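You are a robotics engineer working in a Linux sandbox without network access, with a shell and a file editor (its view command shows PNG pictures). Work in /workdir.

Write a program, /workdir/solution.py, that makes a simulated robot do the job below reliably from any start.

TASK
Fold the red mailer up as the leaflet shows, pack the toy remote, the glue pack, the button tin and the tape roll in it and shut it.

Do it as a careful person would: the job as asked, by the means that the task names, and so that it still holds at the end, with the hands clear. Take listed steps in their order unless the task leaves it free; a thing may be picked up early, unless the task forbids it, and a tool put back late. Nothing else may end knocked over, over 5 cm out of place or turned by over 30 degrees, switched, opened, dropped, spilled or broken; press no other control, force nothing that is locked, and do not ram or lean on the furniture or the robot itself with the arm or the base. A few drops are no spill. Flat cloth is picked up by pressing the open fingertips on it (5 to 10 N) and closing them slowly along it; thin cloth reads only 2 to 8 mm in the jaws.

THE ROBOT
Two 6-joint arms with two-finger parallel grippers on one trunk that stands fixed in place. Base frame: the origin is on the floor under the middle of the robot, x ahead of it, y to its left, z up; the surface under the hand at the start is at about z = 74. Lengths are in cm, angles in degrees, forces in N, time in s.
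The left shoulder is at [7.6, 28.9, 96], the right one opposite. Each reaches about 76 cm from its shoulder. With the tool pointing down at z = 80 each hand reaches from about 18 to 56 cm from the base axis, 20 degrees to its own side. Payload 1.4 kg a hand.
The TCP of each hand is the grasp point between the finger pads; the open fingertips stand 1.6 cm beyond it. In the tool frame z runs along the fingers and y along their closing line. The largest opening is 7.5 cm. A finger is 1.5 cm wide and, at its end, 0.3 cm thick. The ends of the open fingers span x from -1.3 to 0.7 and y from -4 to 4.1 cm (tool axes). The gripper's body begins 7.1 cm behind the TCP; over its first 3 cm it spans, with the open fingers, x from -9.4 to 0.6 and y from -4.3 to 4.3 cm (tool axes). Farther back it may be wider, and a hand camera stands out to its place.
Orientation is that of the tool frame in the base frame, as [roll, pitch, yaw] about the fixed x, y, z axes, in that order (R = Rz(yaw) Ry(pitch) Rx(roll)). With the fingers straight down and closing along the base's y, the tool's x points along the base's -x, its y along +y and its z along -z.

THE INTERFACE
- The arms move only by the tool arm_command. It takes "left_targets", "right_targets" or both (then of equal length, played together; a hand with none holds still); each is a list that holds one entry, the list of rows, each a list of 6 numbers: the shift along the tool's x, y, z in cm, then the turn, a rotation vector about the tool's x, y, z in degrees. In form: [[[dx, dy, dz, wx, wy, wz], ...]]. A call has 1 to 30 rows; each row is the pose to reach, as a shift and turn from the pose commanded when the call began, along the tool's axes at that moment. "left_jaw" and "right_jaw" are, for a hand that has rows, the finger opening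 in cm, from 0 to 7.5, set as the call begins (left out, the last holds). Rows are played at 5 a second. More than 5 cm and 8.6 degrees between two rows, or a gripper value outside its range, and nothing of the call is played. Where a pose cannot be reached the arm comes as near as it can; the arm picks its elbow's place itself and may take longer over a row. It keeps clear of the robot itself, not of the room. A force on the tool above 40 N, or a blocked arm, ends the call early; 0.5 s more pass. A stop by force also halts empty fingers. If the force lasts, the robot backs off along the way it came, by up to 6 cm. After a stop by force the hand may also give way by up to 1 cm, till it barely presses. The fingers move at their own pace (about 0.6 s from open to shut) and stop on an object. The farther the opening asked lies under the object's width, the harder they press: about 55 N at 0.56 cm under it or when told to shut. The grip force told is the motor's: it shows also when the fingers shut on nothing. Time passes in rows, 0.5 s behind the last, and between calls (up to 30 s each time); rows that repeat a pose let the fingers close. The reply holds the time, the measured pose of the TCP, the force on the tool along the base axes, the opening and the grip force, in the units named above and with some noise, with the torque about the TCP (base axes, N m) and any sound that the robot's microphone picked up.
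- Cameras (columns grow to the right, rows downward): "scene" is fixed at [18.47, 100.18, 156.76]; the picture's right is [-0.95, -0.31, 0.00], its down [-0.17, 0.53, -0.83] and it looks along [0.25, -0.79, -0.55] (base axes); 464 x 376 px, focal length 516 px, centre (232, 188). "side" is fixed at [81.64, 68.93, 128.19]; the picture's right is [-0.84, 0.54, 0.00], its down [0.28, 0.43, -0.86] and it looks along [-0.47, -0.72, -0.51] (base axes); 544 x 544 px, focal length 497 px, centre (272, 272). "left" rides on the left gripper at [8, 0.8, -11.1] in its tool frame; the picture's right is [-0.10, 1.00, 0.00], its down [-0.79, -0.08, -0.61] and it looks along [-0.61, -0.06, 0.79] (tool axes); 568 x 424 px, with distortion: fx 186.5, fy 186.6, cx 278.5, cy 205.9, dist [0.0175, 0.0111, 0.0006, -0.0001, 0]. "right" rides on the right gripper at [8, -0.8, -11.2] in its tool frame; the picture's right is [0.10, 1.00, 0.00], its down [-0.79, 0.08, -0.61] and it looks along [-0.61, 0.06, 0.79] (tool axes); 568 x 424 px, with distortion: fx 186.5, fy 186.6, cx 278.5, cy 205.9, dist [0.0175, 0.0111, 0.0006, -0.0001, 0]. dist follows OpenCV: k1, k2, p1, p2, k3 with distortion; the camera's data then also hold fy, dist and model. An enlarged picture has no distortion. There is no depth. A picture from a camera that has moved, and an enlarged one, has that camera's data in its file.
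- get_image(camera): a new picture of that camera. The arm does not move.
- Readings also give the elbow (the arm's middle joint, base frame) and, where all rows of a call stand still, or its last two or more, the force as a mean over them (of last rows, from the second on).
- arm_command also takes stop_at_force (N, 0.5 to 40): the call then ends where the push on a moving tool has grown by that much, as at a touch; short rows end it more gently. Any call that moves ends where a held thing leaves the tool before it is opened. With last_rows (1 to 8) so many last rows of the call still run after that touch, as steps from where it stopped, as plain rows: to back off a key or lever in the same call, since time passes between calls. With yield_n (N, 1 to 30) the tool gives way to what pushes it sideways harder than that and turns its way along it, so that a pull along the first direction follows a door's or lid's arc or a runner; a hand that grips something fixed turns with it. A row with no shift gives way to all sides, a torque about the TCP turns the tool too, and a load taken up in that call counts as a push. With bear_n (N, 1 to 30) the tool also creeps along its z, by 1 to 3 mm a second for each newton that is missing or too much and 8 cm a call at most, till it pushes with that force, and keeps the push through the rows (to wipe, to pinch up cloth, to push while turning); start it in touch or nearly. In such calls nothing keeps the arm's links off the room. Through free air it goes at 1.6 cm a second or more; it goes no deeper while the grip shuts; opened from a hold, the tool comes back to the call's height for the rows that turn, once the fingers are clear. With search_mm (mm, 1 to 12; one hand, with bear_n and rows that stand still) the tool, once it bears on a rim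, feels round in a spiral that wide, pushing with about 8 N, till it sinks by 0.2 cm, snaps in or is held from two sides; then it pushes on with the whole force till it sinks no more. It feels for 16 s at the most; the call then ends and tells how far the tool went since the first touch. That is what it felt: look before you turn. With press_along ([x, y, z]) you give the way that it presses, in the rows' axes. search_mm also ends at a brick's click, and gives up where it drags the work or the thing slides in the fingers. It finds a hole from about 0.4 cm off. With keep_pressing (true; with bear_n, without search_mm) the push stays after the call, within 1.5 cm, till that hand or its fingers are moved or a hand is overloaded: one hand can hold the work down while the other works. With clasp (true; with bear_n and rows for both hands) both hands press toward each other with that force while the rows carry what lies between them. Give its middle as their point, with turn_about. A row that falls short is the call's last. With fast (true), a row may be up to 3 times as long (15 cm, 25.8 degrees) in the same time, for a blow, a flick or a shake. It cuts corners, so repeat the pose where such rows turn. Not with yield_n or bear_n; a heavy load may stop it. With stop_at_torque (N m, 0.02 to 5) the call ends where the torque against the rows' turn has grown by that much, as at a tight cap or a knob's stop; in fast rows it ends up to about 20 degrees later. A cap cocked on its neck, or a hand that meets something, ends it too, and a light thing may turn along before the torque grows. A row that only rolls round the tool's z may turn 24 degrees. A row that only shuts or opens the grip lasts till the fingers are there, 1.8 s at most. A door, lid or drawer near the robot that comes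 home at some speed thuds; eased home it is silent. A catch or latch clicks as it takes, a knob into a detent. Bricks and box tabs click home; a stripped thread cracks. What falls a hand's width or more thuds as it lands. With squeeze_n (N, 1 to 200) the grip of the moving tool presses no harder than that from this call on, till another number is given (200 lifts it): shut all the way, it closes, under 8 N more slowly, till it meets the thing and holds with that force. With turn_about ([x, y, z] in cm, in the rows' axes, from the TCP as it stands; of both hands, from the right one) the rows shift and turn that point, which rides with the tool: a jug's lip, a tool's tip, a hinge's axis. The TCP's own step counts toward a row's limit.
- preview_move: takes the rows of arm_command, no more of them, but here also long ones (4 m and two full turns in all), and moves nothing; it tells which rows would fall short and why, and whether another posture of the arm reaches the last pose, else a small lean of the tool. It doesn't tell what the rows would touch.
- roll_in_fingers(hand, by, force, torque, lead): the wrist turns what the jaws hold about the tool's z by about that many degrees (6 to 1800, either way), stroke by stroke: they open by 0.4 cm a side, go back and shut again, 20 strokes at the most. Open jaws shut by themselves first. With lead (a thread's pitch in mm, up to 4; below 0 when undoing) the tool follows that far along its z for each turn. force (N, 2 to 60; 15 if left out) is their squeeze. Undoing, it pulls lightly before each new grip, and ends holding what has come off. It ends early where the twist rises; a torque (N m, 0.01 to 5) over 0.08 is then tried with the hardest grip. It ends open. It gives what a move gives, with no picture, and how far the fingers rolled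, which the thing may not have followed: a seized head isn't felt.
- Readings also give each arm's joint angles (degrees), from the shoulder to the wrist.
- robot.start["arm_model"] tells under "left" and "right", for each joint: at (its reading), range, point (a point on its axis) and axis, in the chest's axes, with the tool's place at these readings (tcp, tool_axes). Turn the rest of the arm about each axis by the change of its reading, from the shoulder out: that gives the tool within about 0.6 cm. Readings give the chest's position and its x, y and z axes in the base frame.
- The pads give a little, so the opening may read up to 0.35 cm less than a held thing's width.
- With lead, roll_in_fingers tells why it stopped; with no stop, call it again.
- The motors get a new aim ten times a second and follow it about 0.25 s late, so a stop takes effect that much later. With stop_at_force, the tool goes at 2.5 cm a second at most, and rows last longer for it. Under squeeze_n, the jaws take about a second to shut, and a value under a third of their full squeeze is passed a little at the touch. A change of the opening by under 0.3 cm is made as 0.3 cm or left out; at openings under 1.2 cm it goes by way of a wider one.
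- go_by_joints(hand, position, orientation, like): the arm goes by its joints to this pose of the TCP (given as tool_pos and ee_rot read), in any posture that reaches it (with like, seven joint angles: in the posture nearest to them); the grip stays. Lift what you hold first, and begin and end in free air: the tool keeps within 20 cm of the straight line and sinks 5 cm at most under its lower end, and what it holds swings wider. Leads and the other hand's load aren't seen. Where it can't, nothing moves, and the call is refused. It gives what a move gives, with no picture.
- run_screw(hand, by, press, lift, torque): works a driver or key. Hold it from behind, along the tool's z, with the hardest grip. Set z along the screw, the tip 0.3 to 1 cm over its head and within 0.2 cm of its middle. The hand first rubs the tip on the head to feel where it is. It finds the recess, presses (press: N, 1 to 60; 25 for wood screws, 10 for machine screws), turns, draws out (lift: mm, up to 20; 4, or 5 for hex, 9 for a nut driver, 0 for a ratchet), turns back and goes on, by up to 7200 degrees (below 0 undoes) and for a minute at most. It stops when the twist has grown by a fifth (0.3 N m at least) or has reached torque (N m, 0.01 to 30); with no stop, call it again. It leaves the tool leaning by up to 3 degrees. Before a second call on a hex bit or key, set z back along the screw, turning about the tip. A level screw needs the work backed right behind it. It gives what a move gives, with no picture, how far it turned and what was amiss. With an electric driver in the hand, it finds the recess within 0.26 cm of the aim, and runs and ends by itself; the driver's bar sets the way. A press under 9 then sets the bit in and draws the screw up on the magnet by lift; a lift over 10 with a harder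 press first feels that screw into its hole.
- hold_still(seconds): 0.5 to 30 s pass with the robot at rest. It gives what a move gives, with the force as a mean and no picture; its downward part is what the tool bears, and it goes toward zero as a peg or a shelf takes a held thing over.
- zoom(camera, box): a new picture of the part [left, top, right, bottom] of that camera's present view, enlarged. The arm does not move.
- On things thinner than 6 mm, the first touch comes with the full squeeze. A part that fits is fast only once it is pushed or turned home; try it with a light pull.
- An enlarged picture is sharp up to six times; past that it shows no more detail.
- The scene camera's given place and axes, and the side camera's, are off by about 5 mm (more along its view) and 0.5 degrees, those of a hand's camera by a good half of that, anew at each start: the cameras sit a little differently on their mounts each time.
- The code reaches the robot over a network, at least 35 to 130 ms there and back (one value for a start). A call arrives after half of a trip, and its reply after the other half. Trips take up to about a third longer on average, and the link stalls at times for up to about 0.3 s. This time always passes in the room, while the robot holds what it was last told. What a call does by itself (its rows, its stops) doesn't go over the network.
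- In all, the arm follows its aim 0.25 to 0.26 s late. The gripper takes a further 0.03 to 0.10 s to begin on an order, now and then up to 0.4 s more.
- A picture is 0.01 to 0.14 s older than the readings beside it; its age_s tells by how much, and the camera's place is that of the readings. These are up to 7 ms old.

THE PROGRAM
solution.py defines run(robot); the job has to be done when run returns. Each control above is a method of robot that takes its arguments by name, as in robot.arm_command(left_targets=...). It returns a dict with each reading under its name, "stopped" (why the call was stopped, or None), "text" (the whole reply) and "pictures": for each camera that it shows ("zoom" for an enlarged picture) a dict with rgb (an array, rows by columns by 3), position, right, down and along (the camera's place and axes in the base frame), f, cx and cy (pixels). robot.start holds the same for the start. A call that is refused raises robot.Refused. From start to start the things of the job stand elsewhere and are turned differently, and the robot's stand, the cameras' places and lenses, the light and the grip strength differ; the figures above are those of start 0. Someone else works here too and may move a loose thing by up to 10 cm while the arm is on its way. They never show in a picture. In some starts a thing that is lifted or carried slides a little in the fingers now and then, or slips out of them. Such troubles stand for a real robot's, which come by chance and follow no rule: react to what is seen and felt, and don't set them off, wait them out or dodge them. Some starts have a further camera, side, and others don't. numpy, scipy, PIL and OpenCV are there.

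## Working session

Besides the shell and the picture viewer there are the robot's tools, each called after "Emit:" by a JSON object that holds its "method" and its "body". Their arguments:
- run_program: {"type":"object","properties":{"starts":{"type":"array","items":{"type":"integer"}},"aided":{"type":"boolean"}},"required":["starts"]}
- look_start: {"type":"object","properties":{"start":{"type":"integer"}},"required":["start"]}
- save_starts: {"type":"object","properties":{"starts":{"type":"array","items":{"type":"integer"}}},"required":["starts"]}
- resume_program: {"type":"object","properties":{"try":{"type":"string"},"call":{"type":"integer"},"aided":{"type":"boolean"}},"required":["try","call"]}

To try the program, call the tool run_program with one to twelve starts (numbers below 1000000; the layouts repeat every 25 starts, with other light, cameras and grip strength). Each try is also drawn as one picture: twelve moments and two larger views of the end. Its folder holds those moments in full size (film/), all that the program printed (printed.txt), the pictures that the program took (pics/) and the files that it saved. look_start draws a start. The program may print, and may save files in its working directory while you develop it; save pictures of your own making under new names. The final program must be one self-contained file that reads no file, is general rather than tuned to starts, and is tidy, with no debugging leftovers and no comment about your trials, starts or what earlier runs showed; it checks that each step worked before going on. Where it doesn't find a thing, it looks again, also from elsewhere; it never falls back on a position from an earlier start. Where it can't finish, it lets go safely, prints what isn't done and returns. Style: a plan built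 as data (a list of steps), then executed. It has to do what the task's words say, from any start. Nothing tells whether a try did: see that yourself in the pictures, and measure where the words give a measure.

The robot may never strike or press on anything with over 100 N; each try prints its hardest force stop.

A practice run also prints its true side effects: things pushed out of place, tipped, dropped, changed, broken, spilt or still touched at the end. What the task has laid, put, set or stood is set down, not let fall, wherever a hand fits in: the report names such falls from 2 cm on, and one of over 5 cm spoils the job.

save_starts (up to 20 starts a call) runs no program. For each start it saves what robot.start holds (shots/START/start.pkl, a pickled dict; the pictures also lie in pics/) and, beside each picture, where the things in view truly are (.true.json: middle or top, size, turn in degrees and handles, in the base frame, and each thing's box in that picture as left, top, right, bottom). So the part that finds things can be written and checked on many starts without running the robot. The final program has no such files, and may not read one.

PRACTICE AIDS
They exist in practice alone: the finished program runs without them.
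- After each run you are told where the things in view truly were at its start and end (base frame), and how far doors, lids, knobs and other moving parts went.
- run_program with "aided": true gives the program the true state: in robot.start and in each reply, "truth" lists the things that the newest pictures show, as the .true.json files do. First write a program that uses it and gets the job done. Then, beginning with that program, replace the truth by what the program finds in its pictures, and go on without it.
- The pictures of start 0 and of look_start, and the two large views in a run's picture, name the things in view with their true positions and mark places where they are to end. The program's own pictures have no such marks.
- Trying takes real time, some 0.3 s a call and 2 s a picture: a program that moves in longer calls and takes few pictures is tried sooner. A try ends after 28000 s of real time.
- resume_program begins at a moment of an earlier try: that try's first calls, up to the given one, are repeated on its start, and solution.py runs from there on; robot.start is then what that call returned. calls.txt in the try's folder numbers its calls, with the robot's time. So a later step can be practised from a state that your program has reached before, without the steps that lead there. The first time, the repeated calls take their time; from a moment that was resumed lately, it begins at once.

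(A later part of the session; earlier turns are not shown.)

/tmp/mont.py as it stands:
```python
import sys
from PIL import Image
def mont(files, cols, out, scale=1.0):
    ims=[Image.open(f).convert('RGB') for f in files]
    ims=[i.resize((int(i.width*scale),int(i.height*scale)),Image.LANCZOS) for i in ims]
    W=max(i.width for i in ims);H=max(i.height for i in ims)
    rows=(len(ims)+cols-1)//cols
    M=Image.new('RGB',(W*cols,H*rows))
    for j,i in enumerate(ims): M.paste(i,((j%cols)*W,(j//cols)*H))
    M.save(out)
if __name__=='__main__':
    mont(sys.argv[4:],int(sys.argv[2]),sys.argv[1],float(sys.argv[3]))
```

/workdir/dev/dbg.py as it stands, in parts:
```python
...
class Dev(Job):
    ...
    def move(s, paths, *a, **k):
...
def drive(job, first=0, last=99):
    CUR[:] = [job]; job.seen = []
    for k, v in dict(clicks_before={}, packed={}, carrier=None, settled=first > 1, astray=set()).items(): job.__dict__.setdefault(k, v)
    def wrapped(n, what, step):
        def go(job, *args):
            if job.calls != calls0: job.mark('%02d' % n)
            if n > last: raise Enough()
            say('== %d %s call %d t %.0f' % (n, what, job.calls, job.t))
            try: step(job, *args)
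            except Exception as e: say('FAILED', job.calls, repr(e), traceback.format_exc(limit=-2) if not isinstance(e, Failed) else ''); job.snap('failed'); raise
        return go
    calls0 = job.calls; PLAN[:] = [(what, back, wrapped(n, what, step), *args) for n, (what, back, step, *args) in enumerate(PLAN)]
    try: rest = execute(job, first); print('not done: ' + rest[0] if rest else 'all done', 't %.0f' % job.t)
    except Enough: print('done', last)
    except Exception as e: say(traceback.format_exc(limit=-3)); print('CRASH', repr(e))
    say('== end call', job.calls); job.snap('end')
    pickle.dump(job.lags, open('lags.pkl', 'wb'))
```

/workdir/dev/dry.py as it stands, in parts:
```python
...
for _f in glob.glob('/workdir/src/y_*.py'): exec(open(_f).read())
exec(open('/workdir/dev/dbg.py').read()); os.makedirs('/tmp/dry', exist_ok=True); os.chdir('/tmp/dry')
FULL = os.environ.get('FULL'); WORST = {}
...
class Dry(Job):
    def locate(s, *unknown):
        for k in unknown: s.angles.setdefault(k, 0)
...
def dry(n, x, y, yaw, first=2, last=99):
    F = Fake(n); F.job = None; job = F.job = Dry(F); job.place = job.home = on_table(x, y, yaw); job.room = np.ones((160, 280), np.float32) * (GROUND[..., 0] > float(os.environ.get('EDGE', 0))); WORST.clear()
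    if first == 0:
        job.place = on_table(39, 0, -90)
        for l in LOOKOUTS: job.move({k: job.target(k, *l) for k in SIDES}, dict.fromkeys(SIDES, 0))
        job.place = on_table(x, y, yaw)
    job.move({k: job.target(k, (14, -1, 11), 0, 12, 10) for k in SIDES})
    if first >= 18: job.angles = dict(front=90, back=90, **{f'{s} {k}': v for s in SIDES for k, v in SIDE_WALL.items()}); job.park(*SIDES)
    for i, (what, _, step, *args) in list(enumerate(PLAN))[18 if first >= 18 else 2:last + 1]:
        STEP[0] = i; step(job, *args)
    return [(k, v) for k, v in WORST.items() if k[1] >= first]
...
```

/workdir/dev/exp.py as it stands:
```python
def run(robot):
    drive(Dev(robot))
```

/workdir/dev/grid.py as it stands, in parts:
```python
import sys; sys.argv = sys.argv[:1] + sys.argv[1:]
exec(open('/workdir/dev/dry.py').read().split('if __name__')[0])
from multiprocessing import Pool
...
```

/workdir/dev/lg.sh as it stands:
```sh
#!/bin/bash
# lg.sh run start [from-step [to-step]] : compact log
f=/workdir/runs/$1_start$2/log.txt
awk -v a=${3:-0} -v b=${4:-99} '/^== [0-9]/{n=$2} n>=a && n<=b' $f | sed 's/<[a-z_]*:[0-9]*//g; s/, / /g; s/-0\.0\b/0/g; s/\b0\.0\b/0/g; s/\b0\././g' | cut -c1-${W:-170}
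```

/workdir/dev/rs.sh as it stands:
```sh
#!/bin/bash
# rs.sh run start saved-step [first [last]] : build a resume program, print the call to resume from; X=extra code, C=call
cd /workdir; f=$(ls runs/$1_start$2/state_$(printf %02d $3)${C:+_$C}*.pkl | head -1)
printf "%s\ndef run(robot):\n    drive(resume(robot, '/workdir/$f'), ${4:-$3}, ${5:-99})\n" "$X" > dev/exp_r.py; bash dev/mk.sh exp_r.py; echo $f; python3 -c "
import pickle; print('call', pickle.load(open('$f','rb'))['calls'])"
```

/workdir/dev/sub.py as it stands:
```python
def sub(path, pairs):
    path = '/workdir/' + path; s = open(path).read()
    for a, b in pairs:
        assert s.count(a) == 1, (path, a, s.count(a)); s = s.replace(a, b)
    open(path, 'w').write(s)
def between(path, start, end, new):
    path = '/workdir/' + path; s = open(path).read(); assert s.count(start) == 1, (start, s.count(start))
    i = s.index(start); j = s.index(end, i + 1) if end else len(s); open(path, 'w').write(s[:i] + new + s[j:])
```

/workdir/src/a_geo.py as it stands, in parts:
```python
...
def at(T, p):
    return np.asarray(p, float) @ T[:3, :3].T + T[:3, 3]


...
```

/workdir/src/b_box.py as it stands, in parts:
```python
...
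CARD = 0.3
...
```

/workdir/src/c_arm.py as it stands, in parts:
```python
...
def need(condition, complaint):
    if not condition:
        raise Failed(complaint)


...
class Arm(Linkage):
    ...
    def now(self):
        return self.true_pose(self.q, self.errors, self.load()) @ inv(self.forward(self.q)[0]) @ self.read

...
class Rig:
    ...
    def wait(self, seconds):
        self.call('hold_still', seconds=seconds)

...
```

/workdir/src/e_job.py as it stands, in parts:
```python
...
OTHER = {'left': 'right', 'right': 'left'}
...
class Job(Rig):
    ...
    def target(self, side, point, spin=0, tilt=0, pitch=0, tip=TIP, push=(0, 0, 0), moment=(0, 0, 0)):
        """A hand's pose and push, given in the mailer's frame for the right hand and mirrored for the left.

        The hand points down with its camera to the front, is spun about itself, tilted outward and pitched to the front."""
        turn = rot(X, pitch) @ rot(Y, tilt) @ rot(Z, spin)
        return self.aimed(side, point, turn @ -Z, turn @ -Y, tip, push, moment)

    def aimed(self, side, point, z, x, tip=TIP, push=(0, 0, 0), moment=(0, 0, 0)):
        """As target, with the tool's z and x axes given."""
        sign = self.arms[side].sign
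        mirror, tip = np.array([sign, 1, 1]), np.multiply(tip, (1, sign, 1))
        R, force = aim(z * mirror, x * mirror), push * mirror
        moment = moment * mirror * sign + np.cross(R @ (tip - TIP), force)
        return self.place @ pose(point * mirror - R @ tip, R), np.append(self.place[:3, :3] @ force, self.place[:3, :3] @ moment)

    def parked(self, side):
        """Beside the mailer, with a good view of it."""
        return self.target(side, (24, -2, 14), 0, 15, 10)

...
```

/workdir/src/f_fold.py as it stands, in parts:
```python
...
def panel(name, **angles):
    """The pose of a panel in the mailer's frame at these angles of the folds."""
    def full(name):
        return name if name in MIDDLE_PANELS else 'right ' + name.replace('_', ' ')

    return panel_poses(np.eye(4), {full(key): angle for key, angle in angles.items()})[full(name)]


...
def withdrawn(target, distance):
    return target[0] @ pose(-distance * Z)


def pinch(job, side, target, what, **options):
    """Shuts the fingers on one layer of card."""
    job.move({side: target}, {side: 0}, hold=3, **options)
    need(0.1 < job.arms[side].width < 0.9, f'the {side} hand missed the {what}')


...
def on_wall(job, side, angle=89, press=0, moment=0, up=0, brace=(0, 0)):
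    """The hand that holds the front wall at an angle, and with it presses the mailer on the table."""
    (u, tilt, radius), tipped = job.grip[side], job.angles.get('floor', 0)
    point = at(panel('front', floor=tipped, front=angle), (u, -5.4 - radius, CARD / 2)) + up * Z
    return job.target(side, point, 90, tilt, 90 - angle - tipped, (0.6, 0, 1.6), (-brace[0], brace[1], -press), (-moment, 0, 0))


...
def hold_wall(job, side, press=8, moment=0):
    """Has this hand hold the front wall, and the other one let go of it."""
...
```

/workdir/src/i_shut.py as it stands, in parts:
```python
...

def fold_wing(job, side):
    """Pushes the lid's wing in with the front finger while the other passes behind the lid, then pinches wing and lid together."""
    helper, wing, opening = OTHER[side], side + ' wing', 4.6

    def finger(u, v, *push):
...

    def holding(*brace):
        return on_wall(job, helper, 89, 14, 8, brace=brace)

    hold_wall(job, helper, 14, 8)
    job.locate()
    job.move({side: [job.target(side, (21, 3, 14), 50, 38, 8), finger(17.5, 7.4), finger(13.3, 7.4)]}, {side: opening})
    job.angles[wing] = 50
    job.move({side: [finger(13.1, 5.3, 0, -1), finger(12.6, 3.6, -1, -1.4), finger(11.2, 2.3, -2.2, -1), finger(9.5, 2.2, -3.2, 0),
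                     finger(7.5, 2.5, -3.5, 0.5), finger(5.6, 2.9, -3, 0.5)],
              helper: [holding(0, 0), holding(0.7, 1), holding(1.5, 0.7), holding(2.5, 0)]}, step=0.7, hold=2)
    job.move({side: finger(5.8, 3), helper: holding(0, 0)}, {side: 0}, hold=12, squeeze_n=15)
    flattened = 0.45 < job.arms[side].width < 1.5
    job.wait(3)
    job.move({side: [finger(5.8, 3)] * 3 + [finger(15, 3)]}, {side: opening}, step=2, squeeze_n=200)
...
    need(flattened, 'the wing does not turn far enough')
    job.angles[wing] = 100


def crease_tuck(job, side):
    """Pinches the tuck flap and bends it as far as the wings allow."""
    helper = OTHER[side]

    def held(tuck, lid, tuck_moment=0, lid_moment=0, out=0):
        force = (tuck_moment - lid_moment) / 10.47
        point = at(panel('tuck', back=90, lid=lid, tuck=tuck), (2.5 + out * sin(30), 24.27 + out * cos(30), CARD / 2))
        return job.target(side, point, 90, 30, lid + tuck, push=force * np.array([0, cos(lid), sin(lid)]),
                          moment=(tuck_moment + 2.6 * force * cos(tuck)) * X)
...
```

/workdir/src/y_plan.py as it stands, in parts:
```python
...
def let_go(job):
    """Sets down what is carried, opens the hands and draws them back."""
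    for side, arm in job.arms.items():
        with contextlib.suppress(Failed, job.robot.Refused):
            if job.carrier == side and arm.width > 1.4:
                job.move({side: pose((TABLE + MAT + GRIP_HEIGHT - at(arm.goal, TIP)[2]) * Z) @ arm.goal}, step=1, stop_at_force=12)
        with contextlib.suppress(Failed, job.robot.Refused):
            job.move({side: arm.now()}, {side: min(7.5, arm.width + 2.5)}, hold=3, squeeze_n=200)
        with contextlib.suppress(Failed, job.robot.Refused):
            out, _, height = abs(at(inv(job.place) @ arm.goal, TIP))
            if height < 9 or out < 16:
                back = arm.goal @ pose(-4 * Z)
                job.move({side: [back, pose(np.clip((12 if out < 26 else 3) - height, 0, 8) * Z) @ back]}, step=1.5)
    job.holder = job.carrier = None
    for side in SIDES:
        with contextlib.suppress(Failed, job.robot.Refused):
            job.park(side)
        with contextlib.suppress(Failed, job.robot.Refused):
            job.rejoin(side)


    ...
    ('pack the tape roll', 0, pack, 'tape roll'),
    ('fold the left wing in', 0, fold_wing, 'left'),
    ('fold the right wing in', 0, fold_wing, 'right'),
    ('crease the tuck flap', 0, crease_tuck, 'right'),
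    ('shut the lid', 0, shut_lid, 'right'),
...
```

```bash
cd /workdir; W=200 bash dev/lg.sh 094 5 | sed 's/RT=8. RI=94 //' | head -80
```

```text
== 22 fold the left wing in call 508 t 619
  [510 hold_wall:4] d(.1 -.2 0) |r e[-.2 -.1 -.2] w3.00
  [512 hold_wall:5] d(.1 -.2 0) |r e[-.1 .2 0] w3.00
  [514 hold_wall:6] d(.1 .1 0) |r e[-.1 .2 .1] w0.25
  [516 hold_wall:9] d(.1 .1 0) |r e[-.5 .1 .1] w0.25 F[1.6 -.2 -12.8]
  <519 locate fold_wing:11 t=628> (39.6 4.1 -88) ag .73 d(-.2 -.1 -1) | err lid+2 tuck-2
  [521 fold_wing:12] d(-.2 -.1 -1) |l e[.2 .3 0] w4.60
  [523 fold_wing:14] lid=12 LW=8 d(-.3 -.6 2) up0.1/2 |l e[.5 1.0 1.0] w4.58 F[3.1 -.3 -2.0] |r e[-.6 -.2 0] w0.25 F[-1.3 0 -13.7]
  [525 fold_wing:17] lid=2 LW=2 d(-.3 -.6 2) |l e[.2 .6 .7] w0.00 |r e[-.6 -.3 .1] w0.28 F[1.2 .2 -15.0]
  [528 fold_wing:20] lid=2 LW=4 d(-.3 -.7 2) |l e[0 .3 .2] w4.65
  [530 fold_wing:21] d(-.3 -.7 2) |l e[0 -.2 -.1] w4.65
FAILED 530 Failed('the wing does not turn far enough') 
== recover call 531
  [532 let_go:7]  |l e[0 0 0] w7.15
  [534 let_go:7] RT=95 RI=85 d(-.2 -.6 2) |r e[.1 -.3 -.3] w2.77
  [535 let_go:12]  |r e[0 .2 0] w2.77
  [536 let_go:16]  |l e[0 0 -.1] w7.15
  [537 let_go:16]  |r e[0 0 0] w2.77
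  <540 tell_apart {'floor': (0 0) 'back': (82 91)}
  <543 locate recover:8 t=664> (39.1 4.3 -86) ag .87 back=91 RT=95 RI=85 d(0 -.1 -0) | err tuck+3
  [545 hold_wall:4] back=91 RT=95 RI=85 d(0 -.1 -0) |l e[0 0 .1] w2.98
  [547 hold_wall:5] back=91 RT=95 RI=85 d(0 -.1 -0) |l e[-.1 -.3 -.2] w2.98
  [549 hold_wall:6] back=91 RT=95 RI=85 d(0 0 -0) |l e[-.1 -.1 -.2] w0.25
  [551 hold_wall:9] back=91 RT=95 RI=85 d(0 0 -0) |l e[-.1 0 0] w0.25 F[1.1 .2 -10.1]
  <554 locate recentre:3 t=673> (39.2 4.1 -86) ag .88 back=91 RT=95 RI=85 d(-.2 -.1 0) | err lid-3 tuck+6
  [556 recentre:8] back=91 RT=95 RI=85 d(-.1 -.6 0) |l e[-.2 -.5 0] w0.25 F[.2 .5 -7.7]
  <559 locate recentre:9 t=677> (38.5 3.9 -93) ag .86 back=91 RT=95 RI=85 d(-.2 -.1 1) | err back-2 lid+3
  [561 let_go:7] back=91 RT=95 RI=85 d(-.3 -.2 1) |l e[-.1 -.3 .1] w2.75
  [562 let_go:12]  |l e[.1 .1 .1] w2.75
  [563 let_go:7]  |r e[0 0 0] w5.28
  [564 let_go:16]  |l e[0 -.1 -.2] w2.75
  [565 let_go:16]  |r e[-.1 0 0] w5.28
== recovered call 565
== 22 fold the left wing in call 566 t 690
  [568 hold_wall:4] back=91 RT=95 RI=85 d(-.3 -.2 1) |r e[-.2 -.3 -.2] w2.98
  [570 hold_wall:5] back=91 RT=95 RI=85 d(-.3 -.2 1) |r e[0 .1 0] w2.98
  [572 hold_wall:6] back=91 RT=95 RI=85 d(-.3 -.1 1) |r e[0 0 -.1] w0.25
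  [574 hold_wall:9] back=91 RT=95 RI=85 d(-.3 -.1 1) |r e[-.3 0 .1] w0.25 F[.9 -.1 -13.7]
  <577 locate fold_wing:11 t=700> (38.5 4.2 -94) ag .72 back=91 RT=95 RI=85 d(0 -.1 1) | err back-3 lid+3 tuck+4
  [579 fold_wing:12] back=91 RT=94 RI=86 d(0 -.1 1) |l e[0 .1 0] w4.55
  [581 fold_wing:14] back=91 lid=14 LW=13 RT=94 RI=86 d(0 -.1 1) up0.1/2 |l e[.2 1.3 .8] w4.53 F[3.4 -1.3 -1.7] |r e[-.1 -.1 .1] w0.25 F[-3.3 -.2 -15.1]
  [583 fold_wing:17] back=91 lid=4 LW=4 RT=94 RI=86 d(-.1 -.1 1) |l e[.1 1.1 .7] w0.00 |r e[-.1 -.2 .1] w0.28 F[-.2 0 -15.6]
  [586 fold_wing:20] back=91 lid=5 RT=94 RI=86 d(-.1 -.2 1) |l e[-.1 .1 -.2] w4.62
  [588 fold_wing:21] back=91 lid=2 RT=94 RI=86 d(-.1 -.2 1) |l e[-.1 -.1 -.1] w4.62
FAILED 588 Failed('the wing does not turn far enough') 
== recover call 589
  [590 let_go:7]  |l e[0 0 0] w7.12
   moved toy remote [41.8 5.7 75.2] -> [41.0 3.5 75.2] -92.0 0
   moved glue pack [36.9 5.0 75.3] -> [36.0 2.7 75.3] 90.0 0
   moved button tin [36.5 -.9 75.3] -> [36.3 -2.7 75.3] 150.0 0
   moved tape roll [36.8 11.2 75.3] -> [36.2 9.8 75.3] 66.0 0
  [592 let_go:7] back=91 lid=2 RT=95 RI=85 d(2.5 -1.1 3) |r e[0 -.2 -.2] w2.80
  [593 let_go:12]  |r e[0 .2 -.1] w2.80
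  [594 let_go:16]  |l e[0 0 -.1] w7.12
  [595 let_go:16]  |r e[-.1 .1 -.1] w2.80
  <598 tell_apart {'floor': (0 0) 'back': (82 91)}
  <601 locate recover:8 t=735> (37.4 1.7 -91) ag .87 back=91 lid=2 RT=95 RI=85 d(-.1 -.1 0) | err back+3 lid-3 tuck+4
  [603 hold_wall:4] back=91 lid=2 RT=95 RI=85 d(-.1 -.1 0) |r e[.1 0 0] w3.10
  [605 hold_wall:5] back=91 lid=2 RT=95 RI=85 d(-.1 -.1 0) |r e[0 .2 0] w3.10
  [607 hold_wall:6] back=91 lid=2 RT=95 RI=85 d(-.1 .2 0) |r e[0 .1 0] w0.25
  [609 hold_wall:9] back=91 lid=2 RT=95 RI=85 d(-.1 .2 0) |r e[-.1 .2 .1] w0.25 F[-.5 0 -8.9]
  <612 locate recentre:3 t=745> (37.6 1.6 -90) ag .78 back=91 lid=2 RT=95 RI=85 d(-.1 -.1 -1) | err back+2 lid-2 tuck+3
   moved toy remote [41.2 3.6 75.3] -> [42.7 6.1 75.2] -93.0 0
   moved glue pack [36.3 2.7 75.3] -> [37.7 5.4 75.3] 89.0 0
   moved button tin [36.6 -2.7 75.3] -> [37.8 0 75.3] 148.0 0
   moved tape roll [36.4 9.8 75.3] -> [38.1 12.5 75.2] 65.0 0
  [614 recentre:8] back=91 lid=2 RT=95 RI=85 d(0 -.2 -1) |r e[.1 -.1 .1] w0.25 F[-.9 .3 -9.9]
  <617 locate recentre:9 t=749> (39.1 4.4 -93) ag .84 back=91 lid=2 RT=95 RI=85 d(0 -.1 0) | err lid-2 tuck+2
  [618 let_go:7]  |l e[0 .1 0] w7.50
  [620 let_go:7] back=91 lid=2 RT=94 RI=85 d(.6 -.2 1) |r e[.5 -.5 -.5] w2.75
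  [621 let_go:12]  |r e[-.1 .1 .1] w2.75
  [622 let_go:16]  |l e[.1 .2 0] w7.50
  [623 let_go:16]  |r e[-.1 .2 0] w2.75
== recovered call 623
== 22 fold the left wing in call 624 t 762
  [626 hold_wall:4] back=91 lid=2 RT=94 RI=85 d(.6 -.2 1) |r e[-.2 -.1 -.3] w3.05
  [628 hold_wall:5] back=91 lid=2 RT=94 RI=85 d(.6 -.2 1) |r e[-.1 .1 -.1] w3.05
  [630 hold_wall:6] back=91 lid=2 RT=94 RI=85 d(.7 0 1) |r e[-.1 .1 0] w0.25
  [632 hold_wall:9] back=91 lid=2 RT=94 RI=85 d(.7 0 1) |r e[-.4 0 .1] w0.25 F[.9 -.5 -13.6]
  <635 locate fold_wing:11 t=771> (39.1 3.7 -92) ag .63 back=91 lid=2 RT=94 RI=85 d(0 -.2 0) | err tuck+5
```

```bash
cd /workdir; python3 - <<'EOF'
exec(open('/workdir/dev/sub.py').read())
sub('src/i_shut.py', [("""[finger(13.1, 5.3, 0, -1), finger(12.6, 3.6, -1, -1.4), finger(11.2, 2.3, -2.2, -1), finger(9.5, 2.2, -3.2, 0),
                     finger(7.5, 2.5, -3.5, 0.5), finger(5.6, 2.9, -3, 0.5)],
              helper: [holding(0, 0), holding(0.7, 1), holding(1.5, 0.7), holding(2.5, 0)]}""", """[finger(13.3, 3, -0.5, -2.2), finger(12.5, 1.4, -1.8, -2.3), finger(11, 1.2, -2.8, -1.3), finger(9.5, 1.7, -3.2, -0.3),
                     finger(7.5, 2.3, -3.5, 0.3), finger(5.6, 2.7, -3, 0.5)],
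              helper: [holding(0, 1), holding(1, 1.5), holding(2, 0.7), holding(2.5, 0)]}"""), ("side + ' wing', 4.6", "side + ' wing', 5"),
 ("finger(5.8, 3), helper", "finger(5.8, 2.8), helper"), ("[finger(5.8, 3)] * 3 + [finger(15, 3)]", "[finger(5.8, 2.8)] * 3 + [finger(15, 2.8)]")])
sub('src/y_plan.py', [("""            job.move({side: arm.now()}, {side: min""", """            job.move({side: arm.now()}, hold=2)
            job.move({side: arm.goal}, {side: min""")])
sub('dev/dbg.py', [("dict(clicks_before={}, packed", "dict(clicks_before={k: -1 for k, n in (('right', 14), ('left', 16)) if first > n}, packed")])
EOF
bash dev/rs.sh 093 5 22; python3 tools/mont.py /tmp/m.png 3 1 runs/094_start5/s521* runs/094_start5/s523* runs/094_start5/s525*
```

```text
runs/093_start5/state_22.pkl
call 508
```

View /tmp/m.png

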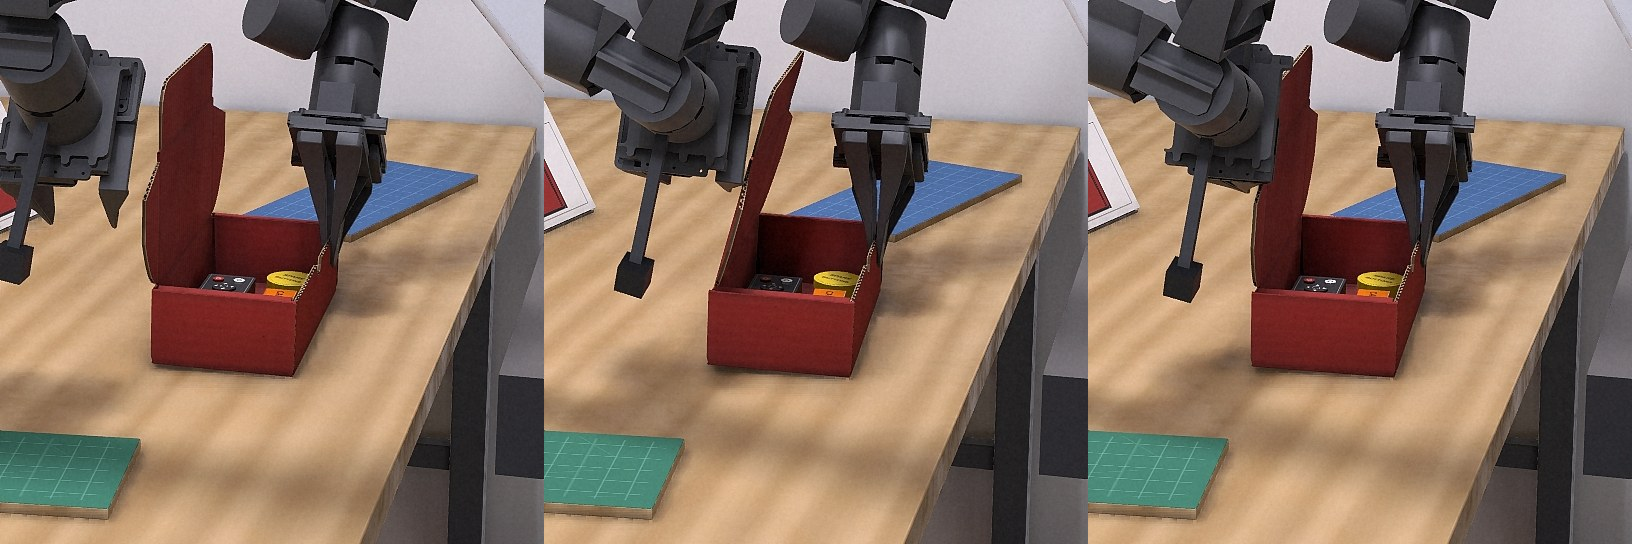

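Emit:
{"method": "resume_program", "body": {"try": "093_start5", "call": 508, "aided": true}}

```text
start 5: the program ran to its end; ended at 852 s after 162 calls; force stops 0; side effects: none; picture: runs/095_start5/film.png
truly, at the start (base frame, cm): red mailer middle [36.1, 5.3, 74.1], turned -78.0 degrees; toy remote middle [58.0, 39.9, 75.7], turned 8.0 degrees; red mailer inside top [36.5, 5.4, 74.3], turned -78.0 degrees; glue pack middle [35.9, -40.2, 75.8], turned 152.0 degrees; button tin middle [39.5, -29.8, 75.8], turned 160.0 degrees; tape roll middle [45.1, 38.5, 75.7], turned 96.0 degrees; red mailer right front ear middle [30.7, -8.9, 74.1], turned to -0.0 degrees (shut 90.0, open 0.0); red mailer left wall top middle [32.6, 22.0, 74.1], turned to 0.0 degrees (shut 90.0, open 0.0); red mailer left outer wall middle [33.3, 18.8, 74.1], turned to -0.0 degrees (shut 90.0, open 0.0); red mailer right wall top middle [39.5, -11.3, 74.1], turned to 0.0 degrees (shut 90.0, open 0.0); red mailer left inner wall middle [32.0, 25.1, 74.1], turned to 0.0 degrees (shut 90.0, open 0.0); red mailer right inner wall middle [40.2, -14.4, 74.1], turned to 0.0 degrees (shut 90.0, open 0.0); red mailer right outer wall middle [38.9, -8.1, 74.1], turned to -0.0 degrees (shut 90.0, open 0.0); red mailer left back ear middle [41.5, 19.6, 74.1], turned to 0.0 degrees (shut 90.0, open 0.0); red mailer left front ear middle [25.5, 16.3, 74.1], turned to -0.0 degrees (shut 90.0, open 0.0); red mailer front wall middle [28.0, 3.7, 74.1], turned to -0.0 degrees (shut 90.0, open 0.0)
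truly, at the end (base frame, cm): toy remote middle [41.9, 5.4, 75.2], turned -93.0 degrees; button tin middle [36.6, -1.2, 75.3], turned 155.0 degrees; red mailer right wall top middle [38.8, -5.7, 80.0], turned to 85.3 degrees (shut 90.0, open 0.0); red mailer left wall top middle [39.6, 15.4, 80.0], turned to 81.5 degrees (shut 90.0, open 0.0); red mailer right outer wall middle [38.7, -6.0, 77.1], turned to 89.5 degrees (shut 90.0, open 0.0); red mailer right inner wall middle [38.8, -5.3, 77.2], turned to 93.9 degrees (shut 90.0, open 0.0); red mailer left outer wall middle [39.6, 15.7, 77.1], turned to 89.6 degrees (shut 90.0, open 0.0); red mailer right lid wing middle [38.9, -4.5, 77.6], turned to 99.2 degrees (shut 90.0, open 0.0); red mailer left inner wall middle [39.6, 15.0, 77.2], turned to 97.8 degrees (shut 90.0, open 0.0); red mailer left lid wing middle [39.6, 14.2, 77.6], turned to 98.9 degrees (shut 90.0, open 0.0); goods board middle [37.9, -34.6, 74.4], turned 160.0 degrees; goods board middle [54.0, 39.5, 74.4], turned -84.0 degrees; red mailer lid middle [39.2, 4.9, 79.7], turned to 91.3 degrees (shut 90.0, open 0.0); red mailer front wall middle [33.8, 5.1, 77.0], turned to 89.2 degrees (shut 90.0, open 0.0); red mailer tuck flap middle [34.1, 5.1, 76.9], turned to 88.2 degrees (shut 90.0, open 0.0); red mailer back wall middle [44.5, 4.6, 77.1], turned to 91.2 degrees (shut 90.0, open 0.0)
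truly, parts that move: red mailer right front ear turns from 90 (shut) to 0 (open) degrees: -0 at the start, -0 to 89.5 on the way, 89.5 at the end; red mailer left wall top turns from 90 (shut) to 0 (open) degrees: 0 at the start, 0 to 81.5 on the way, 81.5 at the end; red mailer left outer wall turns from 90 (shut) to 0 (open) degrees: -0 at the start, -0 to 89.6 on the way, 89.6 at the end; red mailer right wall top turns from 90 (shut) to 0 (open) degrees: 0 at the start, 0 to 86.1 on the way, 85.3 at the end; red mailer left inner wall turns from 90 (shut) to 0 (open) degrees: 0 at the start, 0 to 97.8 on the way, 97.8 at the end; red mailer right inner wall turns from 90 (shut) to 0 (open) degrees: 0 at the start, 0 to 94.1 on the way, 93.9 at the end; red mailer right outer wall turns from 90 (shut) to 0 (open) degrees: -0 at the start, -0 to 89.6 on the way, 89.5 at the end; red mailer left back ear turns from 90 (shut) to 0 (open) degrees: 0 at the start, 0 to 89.5 on the way, 89.5 at the end
Trying to fold the left wing in: the wing does not turn far enough.
all done t 851
```

```bash
cd /workdir; W=200 bash dev/lg.sh 095 5 | sed 's/RT=[89]. RI=[89]. //' | grep -vE "hold_wall|release_wall|let_go|moved" | head -50
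```

```text
== 22 fold the left wing in call 508 t 619
  <519 locate fold_wing:11 t=628> (39.6 4.1 -88) ag .72 d(-.2 -.1 -1) | err lid+2 tuck-2
  [521 fold_wing:12] d(-.1 -.1 -1) |l e[.1 .2 0] w5.00
  [523 fold_wing:14] lid=11 LW=6 d(-.4 -.8 3) |l e[.6 1.1 1.2] w4.97 F[2.3 -1.1 -2.2] |r e[-.6 -.3 .1] w0.25 F[-1.9 .4 -14.5]
  [525 fold_wing:17] d(-.4 -.8 3) |l e[.2 .5 .6] w0.00 |r e[-.6 -.4 .2] w0.28 F[.8 .4 -15.4]
  [528 fold_wing:20] LW=4 d(-.3 -.8 3) |l e[0 .3 .3] w5.03
  [530 fold_wing:21] d(-.3 -.8 3) |l e[-.1 -.1 -.2] w5.03
FAILED 530 Failed('the wing does not turn far enough') 
== recover call 531
  <543 locate recover:10 t=667> (38.9 4.3 -86) ag .88 d(-.2 -.1 0) | err tuck+3
  <554 locate recentre:3 t=676> (39.0 4.3 -86) ag .85 d(-.1 -.1 0) | err tuck+2
  [556 recentre:8] d(-.2 -.7 0) |l e[-.2 -.6 -.1] w0.25 F[.8 .7 -9.0]
  <559 locate recentre:9 t=680> (38.4 4.2 -93) ag .86 d(0 -.1 0) | err
== recovered call 568
== 22 fold the left wing in call 569 t 696
  <580 locate fold_wing:11 t=704> (38.5 4.3 -93) ag .68 d(-.1 0 1) | err tuck+6
  [582 fold_wing:12] d(0 -.1 1) |l e[0 0 0] w5.05
  [584 fold_wing:14] lid=-2 LW=136 d(0 -.1 1) |l e[1.0 -.6 .5] w5.05 F[1.5 1.7 -1.0] |r e[-.2 -.1 0] w0.25 F[-2.3 -.3 -13.9]
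  [586 fold_wing:17] LW=172 d(0 -.1 1) |l e[.6 -.3 .4] w0.88 |r e[-.2 -.1 0] w0.28 F[.2 -.5 -14.6]
  [589 fold_wing:20] LW=99 d(0 -.1 1) |l e[-.1 0 -.1] w5.00
  [591 fold_wing:21] LW=99 d(0 -.1 1) |l e[0 .1 .1] w5.00
== 23 fold the right wing in call 592 t 731
  <607 locate fold_wing:11 t=746> (38.5 4.2 -93) ag .94 d(-.1 -.1 0) | err
  [609 fold_wing:12] d(-.1 -.1 0) |r e[-.1 .1 -.2] w4.97
  [611 fold_wing:14] lid=-3 RW=142 d(0 -.2 0) |r e[-.9 -.3 .5] w5.00 F[-.6 1.1 -.2] |l e[-.2 -.2 0] w0.25 F[3.7 -.2 -14.8]
  [613 fold_wing:17] RW=172 d(0 -.1 0) |r e[-.3 -.3 .4] w0.82 |l e[-.1 -.1 0] w0.28 F[.6 -.1 -14.3]
  [616 fold_wing:20] RW=99 d(0 -.1 0) |r e[0 .2 0] w4.97
  [618 fold_wing:21] RW=99 d(0 -.1 0) |r e[-.1 .1 0] w4.97
== 24 crease the tuck flap call 619 t 772
  <624 locate crease_tuck:14 t=773> (38.5 4.4 -93) ag .82 d(.2 -.1 0) | err
  [626 crease_tuck:16] d(.2 -.1 0) |r e[.1 .3 -.1] w4.47
  [628 crease_tuck:17] d(.2 -.1 0) |r e[-.1 -.1 -.3] w4.47
  [630 crease_tuck:18] d(.2 -.1 0) |r e[-.1 -.1 -.1] w0.20
  [632 crease_tuck:20] back=83 lid=-32 tuck=116 d(.2 -.1 0) |r e[.2 .1 .6] w0.20 F[-1.0 3.3 -2.3] |l e[-.1 0 0] w0.28 F[.3 -2.1 -13.8]
  [635 crease_tuck:23] lid=-9 tuck=75 d(.2 -.2 -1) |r e[.3 .2 0] w0.20 |l e[-.2 -.1 -.1] w0.28 F[.9 -.3 -9.7]
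  [637 crease_tuck:24] lid=-12 tuck=75 d(.1 -.2 -1) |r e[0 -.2 -.1] w4.00
  <644 locate crease_tuck:27 t=810> (38.3 4.3 -93) ag .87 lid=-12 tuck=75 d(0 -.1 -0) | err lid+2 tuck-6
== 25 shut the lid call 645 t 811
  [647 cage_tuck:13] lid=-12 tuck=68 d(0 -.1 -0) |r e[-.4 -.2 .7] w3.40
  [649 cage_tuck:14] lid=16 tuck=100 d(0 -.1 -0) |r e[0 .3 0] w3.40 F[-.1 .6 -5.4]
  [651 cage_tuck:15] lid=22 tuck=116 d(0 -.1 -0) |r e[0 .2 -.1] w3.48 F[-.8 2.1 -8.7]
  [653 cage_tuck:16] lid=22 tuck=116 d(0 -.1 -0) |r e[0 .1 -.2] w3.45 F[-.4 1.7 -8.2]
  [655 shut_lid:12] lid=74 tuck=116 d(0 -.1 -0) |r e[.1 -.5 -.4] w3.25 F[-.3 .8 -3.2]
  [657 shut_lid:15] lid=88 tuck=92 d(.2 0 1) |r e[.3 -.4 -.7] w3.85 F[.6 -.1 -3.7]
  [659 shut_lid:17] lid=91 tuck=88 d(.2 .1 1) |r e[0 -.1 -.1] w4.95 F[-.9 -.5 -12.9]
  [662 shut_lid:19] lid=91 tuck=88 d(.2 .1 1) |r e[0 -.2 -.2] w4.95
  <666 tell_apart {'lid': (90 91) 'tuck': (91 88)}
  <669 locate shut_lid:22 t=851> (38.5 4.1 -93) ag .88 lid=91 tuck=88 d(0 -.1 0) | err tuck+3
== end call 669
```

```bash
cd /workdir; python3 - <<'EOF'
exec(open('/workdir/dev/sub.py').read())
between('src/i_shut.py', "def fold_wing", "def crease_tuck", '''def turn_wing(job, side):
    """Pinches a wing of the lid and turns it in."""
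    wing = side + ' wing'

    def held(angle, moment=0):
        T = panel('wing', back=90, lid=job.angles['lid'], wing=angle)
        return job.aimed(side, at(T, (13.2, 17.2, CARD / 2)), T[:3, :3] @ (-1, -1, 0), T[:3, :3] @ X, moment=-moment * Z)

    hold_wall(job, OTHER[side], 14, 8)
    job.locate()
    if job.angles.get(wing, 0) > 50:
        return
    job.move({side: [job.target(side, (21, 2, 15), 50, 35, 8), withdrawn(held(0), 5)]}, {side: 4.5})
    job.move({side: held(0)}, step=1.5)
    pinch(job, side, held(0), 'wing')
    job.move({side: [held(angle, min(angle / 3, 12)) for angle in np.linspace(10, 125, 8)]}, hold=3)
    kept = job.arms[side].width > 0.1
    job.move({side: [held(100, 6), held(70)]})
    job.move({side: [held(70)] * 2 + [withdrawn(held(70), 4.5)]}, {side: 3})
    need(kept, 'the wing slipped out of the fingers')
    job.angles[wing] = 68


def crease_wing(job, side):
    """Pushes the wing on with the front finger while the other passes behind the lid, then pinches wing and lid together."""
    helper, opening = OTHER[side], 5

    def finger(u, v, *push):
        return job.target(side, (u, v, 12.2), 90, np.interp(u, (7, 13), (66, 52)), 0, (0, opening / 2, 1.6), (*(push or (0, 0)), 0))

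    def holding(brace):
        return on_wall(job, helper, 89, 14, 8, brace=(brace, 0))

    job.move({side: [job.target(side, (17, 2, 14), 50, 40, 15), finger(15.5, 1.8)]}, {side: opening})
    job.move({side: [finger(12.3, 1.8), finger(10.3, 1.8, -2.5, -0.3), finger(8, 2.3, -3.5, 0.3), finger(5.6, 2.7, -3, 0.5)],
              helper: list(map(holding, (0, 1.5, 2.5)))}, step=0.7, hold=2)
    job.move({side: finger(5.8, 2.8), helper: holding(0)}, {side: 0}, hold=12, squeeze_n=15)
    flattened = 0.45 < job.arms[side].width < 1.5
    job.wait(3)
    job.move({side: [finger(5.8, 2.8)] * 3 + [finger(15, 2.8)]}, {side: opening}, step=2, squeeze_n=200)
    job.move({side: [job.target(side, (20, 1, 14), 50, 38, 8), job.parked(side)]})
    need(flattened, 'the wing does not turn far enough')
    job.angles[side + ' wing'] = 99


''')
sub('src/y_plan.py', [("""    ('fold the left wing in', 0, fold_wing, 'left'),
    ('fold the right wing in', 0, fold_wing, 'right'),
""", """    ('fold the left wing in', 0, turn_wing, 'left'),
    ('crease the left wing', 1, crease_wing, 'left'),
    ('fold the right wing in', 0, turn_wing, 'right'),
    ('crease the right wing', 1, crease_wing, 'right'),
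""")])
sub('dev/dry.py', [("job.angles = dict(front=90, back=90,", "job.angles = dict(front=90, back=90, lid=0,")])
EOF
for p in "39.2 6 -94" "39.2 -6 -88" "42.5 0 -92" "37.5 3 -88" "37.5 -3 -94"; do echo "-- $p"; FULL=1 python3 dev/dry.py 1 $p 18 25 | grep -E " 2[2-5] " | grep -v " f[+-] [a-z]* wing" | cut -c1-130 | head -12; done; bash dev/rs.sh 093 5 22 22 25
```

```text
-- 39.2 6 -94
BOX 22 turn_wing:15<dry:9<<module>:80 0.8 left body tuck tip [-7.6  2.5 12. ]
BOX 23 crease_wing:16<dry:9<<module>:80 0.0 left f+ lid tip [-5.8  5.3 12.2]
BOX 24 turn_wing:15<dry:9<<module>:80 0.8 right body tuck tip [ 7.6  2.5 12. ]
BOX 25 crease_wing:16<dry:9<<module>:80 0.0 right f+ lid tip [ 5.8  5.3 12.2]
-- 39.2 -6 -88
BOX 22 turn_wing:15<dry:9<<module>:80 0.8 left body tuck tip [-7.6  2.5 12. ]
ARMS 22 turn_wing:15<dry:9<<module>:80 2.3 hands
BOX 23 crease_wing:16<dry:9<<module>:80 0.0 left f+ lid tip [-5.8  5.3 12.2]
BOX 24 turn_wing:15<dry:9<<module>:80 0.8 right body tuck tip [ 7.6  2.5 12. ]
BOX 25 crease_wing:16<dry:9<<module>:80 0.0 right f+ lid tip [ 5.8  5.3 12.2]
-- 42.5 0 -92
BOX 22 turn_wing:15<dry:9<<module>:80 0.8 left body tuck tip [-7.6  2.5 12. ]
BOX 23 crease_wing:16<dry:9<<module>:80 0.0 left f+ lid tip [-5.8  5.3 12.2]
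BOX 24 turn_wing:15<dry:9<<module>:80 0.8 right body tuck tip [ 7.6  2.5 12. ]
BOX 25 crease_wing:16<dry:9<<module>:80 0.0 right f+ lid tip [ 5.8  5.3 12.2]
-- 37.5 3 -88
BOX 22 turn_wing:15<dry:9<<module>:80 0.8 left body tuck tip [-7.6  2.5 12. ]
BOX 23 crease_wing:16<dry:9<<module>:80 0.0 left f+ lid tip [-5.8  5.3 12.2]
BOX 24 turn_wing:15<dry:9<<module>:80 0.8 right body tuck tip [ 7.6  2.5 12. ]
BOX 25 crease_wing:16<dry:9<<module>:80 0.0 right f+ lid tip [ 5.8  5.3 12.2]
-- 37.5 -3 -94
BOX 22 turn_wing:15<dry:9<<module>:80 0.8 left body tuck tip [-7.6  2.5 12. ]
BOX 23 crease_wing:16<dry:9<<module>:80 0.0 left f+ lid tip [-5.8  5.3 12.2]
BOX 24 turn_wing:15<dry:9<<module>:80 0.8 right body tuck tip [ 7.6  2.5 12. ]
BOX 25 crease_wing:16<dry:9<<module>:80 0.0 right f+ lid tip [ 5.8  5.3 12.2]
runs/093_start5/state_22.pkl
call 508
```

```bash
cd /workdir && wc -l src/*.py dev/dbg.py dev/exp.py solution.py && cat dev/mk.sh dev/rs.sh dev/lg.sh && tail -30 solution.py
```

```text
   109 src/a_geo.py
    49 src/b_box.py
   249 src/c_arm.py
   196 src/d_eye.py
   214 src/e_job.py
   425 src/f_fold.py
    76 src/g_goods.py
   151 src/h_pack.py
   134 src/i_shut.py
    99 src/y_plan.py
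     5 src/z_run.py
   135 dev/dbg.py
     2 dev/exp.py
  1840 solution.py
  3684 total
#!/bin/bash
cd /workdir; cat src/[a-y]_*.py dev/dbg.py dev/${1:-exp.py} > solution.py; python3 -c "import ast;ast.parse(open('/workdir/solution.py').read())"
#!/bin/bash
# rs.sh run start saved-step [first [last]] : build a resume program, print the call to resume from; X=extra code, C=call
cd /workdir; f=$(ls runs/$1_start$2/state_$(printf %02d $3)${C:+_$C}*.pkl | head -1)
printf "%s\ndef run(robot):\n    drive(resume(robot, '/workdir/$f'), ${4:-$3}, ${5:-99})\n" "$X" > dev/exp_r.py; bash dev/mk.sh exp_r.py; echo $f; python3 -c "
import pickle; print('call', pickle.load(open('$f','rb'))['calls'])"
#!/bin/bash
# lg.sh run start [from-step [to-step]] : compact log
f=/workdir/runs/$1_start$2/log.txt
awk -v a=${3:-0} -v b=${4:-99} '/^== [0-9]/{n=$2} n>=a && n<=b' $f | sed 's/<[a-z_]*:[0-9]*//g; s/, / /g; s/-0\.0\b/0/g; s/\b0\.0\b/0/g; s/\b0\././g' | cut -c1-${W:-170}
    if q > .25 or len(guesses): say('  spot', job.calls, caller(), view.camera[0], 'q %.2f' % q, '' if T is None else T[:3, 3].round(1).tolist(), thing_error(job, name, T))
    return q, T
def fit_thing(view, name, guess, *a):
    q, T = _fit_thing(view, name, guess, *a)
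    if sys._getframe(1).f_code.co_name == 'put_in':
        job = CUR[0]; keep(job, view, name, [guess], 'h'); say('  inhand', job.calls, 'q %.2f' % q, 'shift', (inv(guess) @ T)[:2, 3].round(1).tolist(), 'guess', thing_error(job, name, guess), 'fit', thing_error(job, name, T))
    return q, T
def recover(job):
    say('== recover call', job.calls); _recover(job); say('== recovered call', job.calls)
class Enough(Exception): pass
def drive(job, first=0, last=99):
    CUR[:] = [job]; job.seen = []
    for k, v in dict(clicks_before={k: -1 for k, n in (('right', 14), ('left', 16)) if first > n}, packed={}, carrier=None, settled=first > 1, astray=set()).items(): job.__dict__.setdefault(k, v)
    def wrapped(n, what, step):
        def go(job, *args):
            if job.calls != calls0: job.mark('%02d' % n)
            if n > last: raise Enough()
            say('== %d %s call %d t %.0f' % (n, what, job.calls, job.t))
            try: step(job, *args)
            except Exception as e: say('FAILED', job.calls, repr(e), traceback.format_exc(limit=-2) if not isinstance(e, Failed) else ''); job.snap('failed'); raise
        return go
    calls0 = job.calls; PLAN[:] = [(what, back, wrapped(n, what, step), *args) for n, (what, back, step, *args) in enumerate(PLAN)]
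    try: rest = execute(job, first); print('not done: ' + rest[0] if rest else 'all done', 't %.0f' % job.t)
    except Enough: print('done', last)
    except Exception as e: say(traceback.format_exc(limit=-3)); print('CRASH', repr(e))
    say('== end call', job.calls); job.snap('end')
    pickle.dump(job.lags, open('lags.pkl', 'wb'))

def run(robot):
    drive(resume(robot, '/workdir/runs/093_start5/state_22.pkl'), 22, 25)
```

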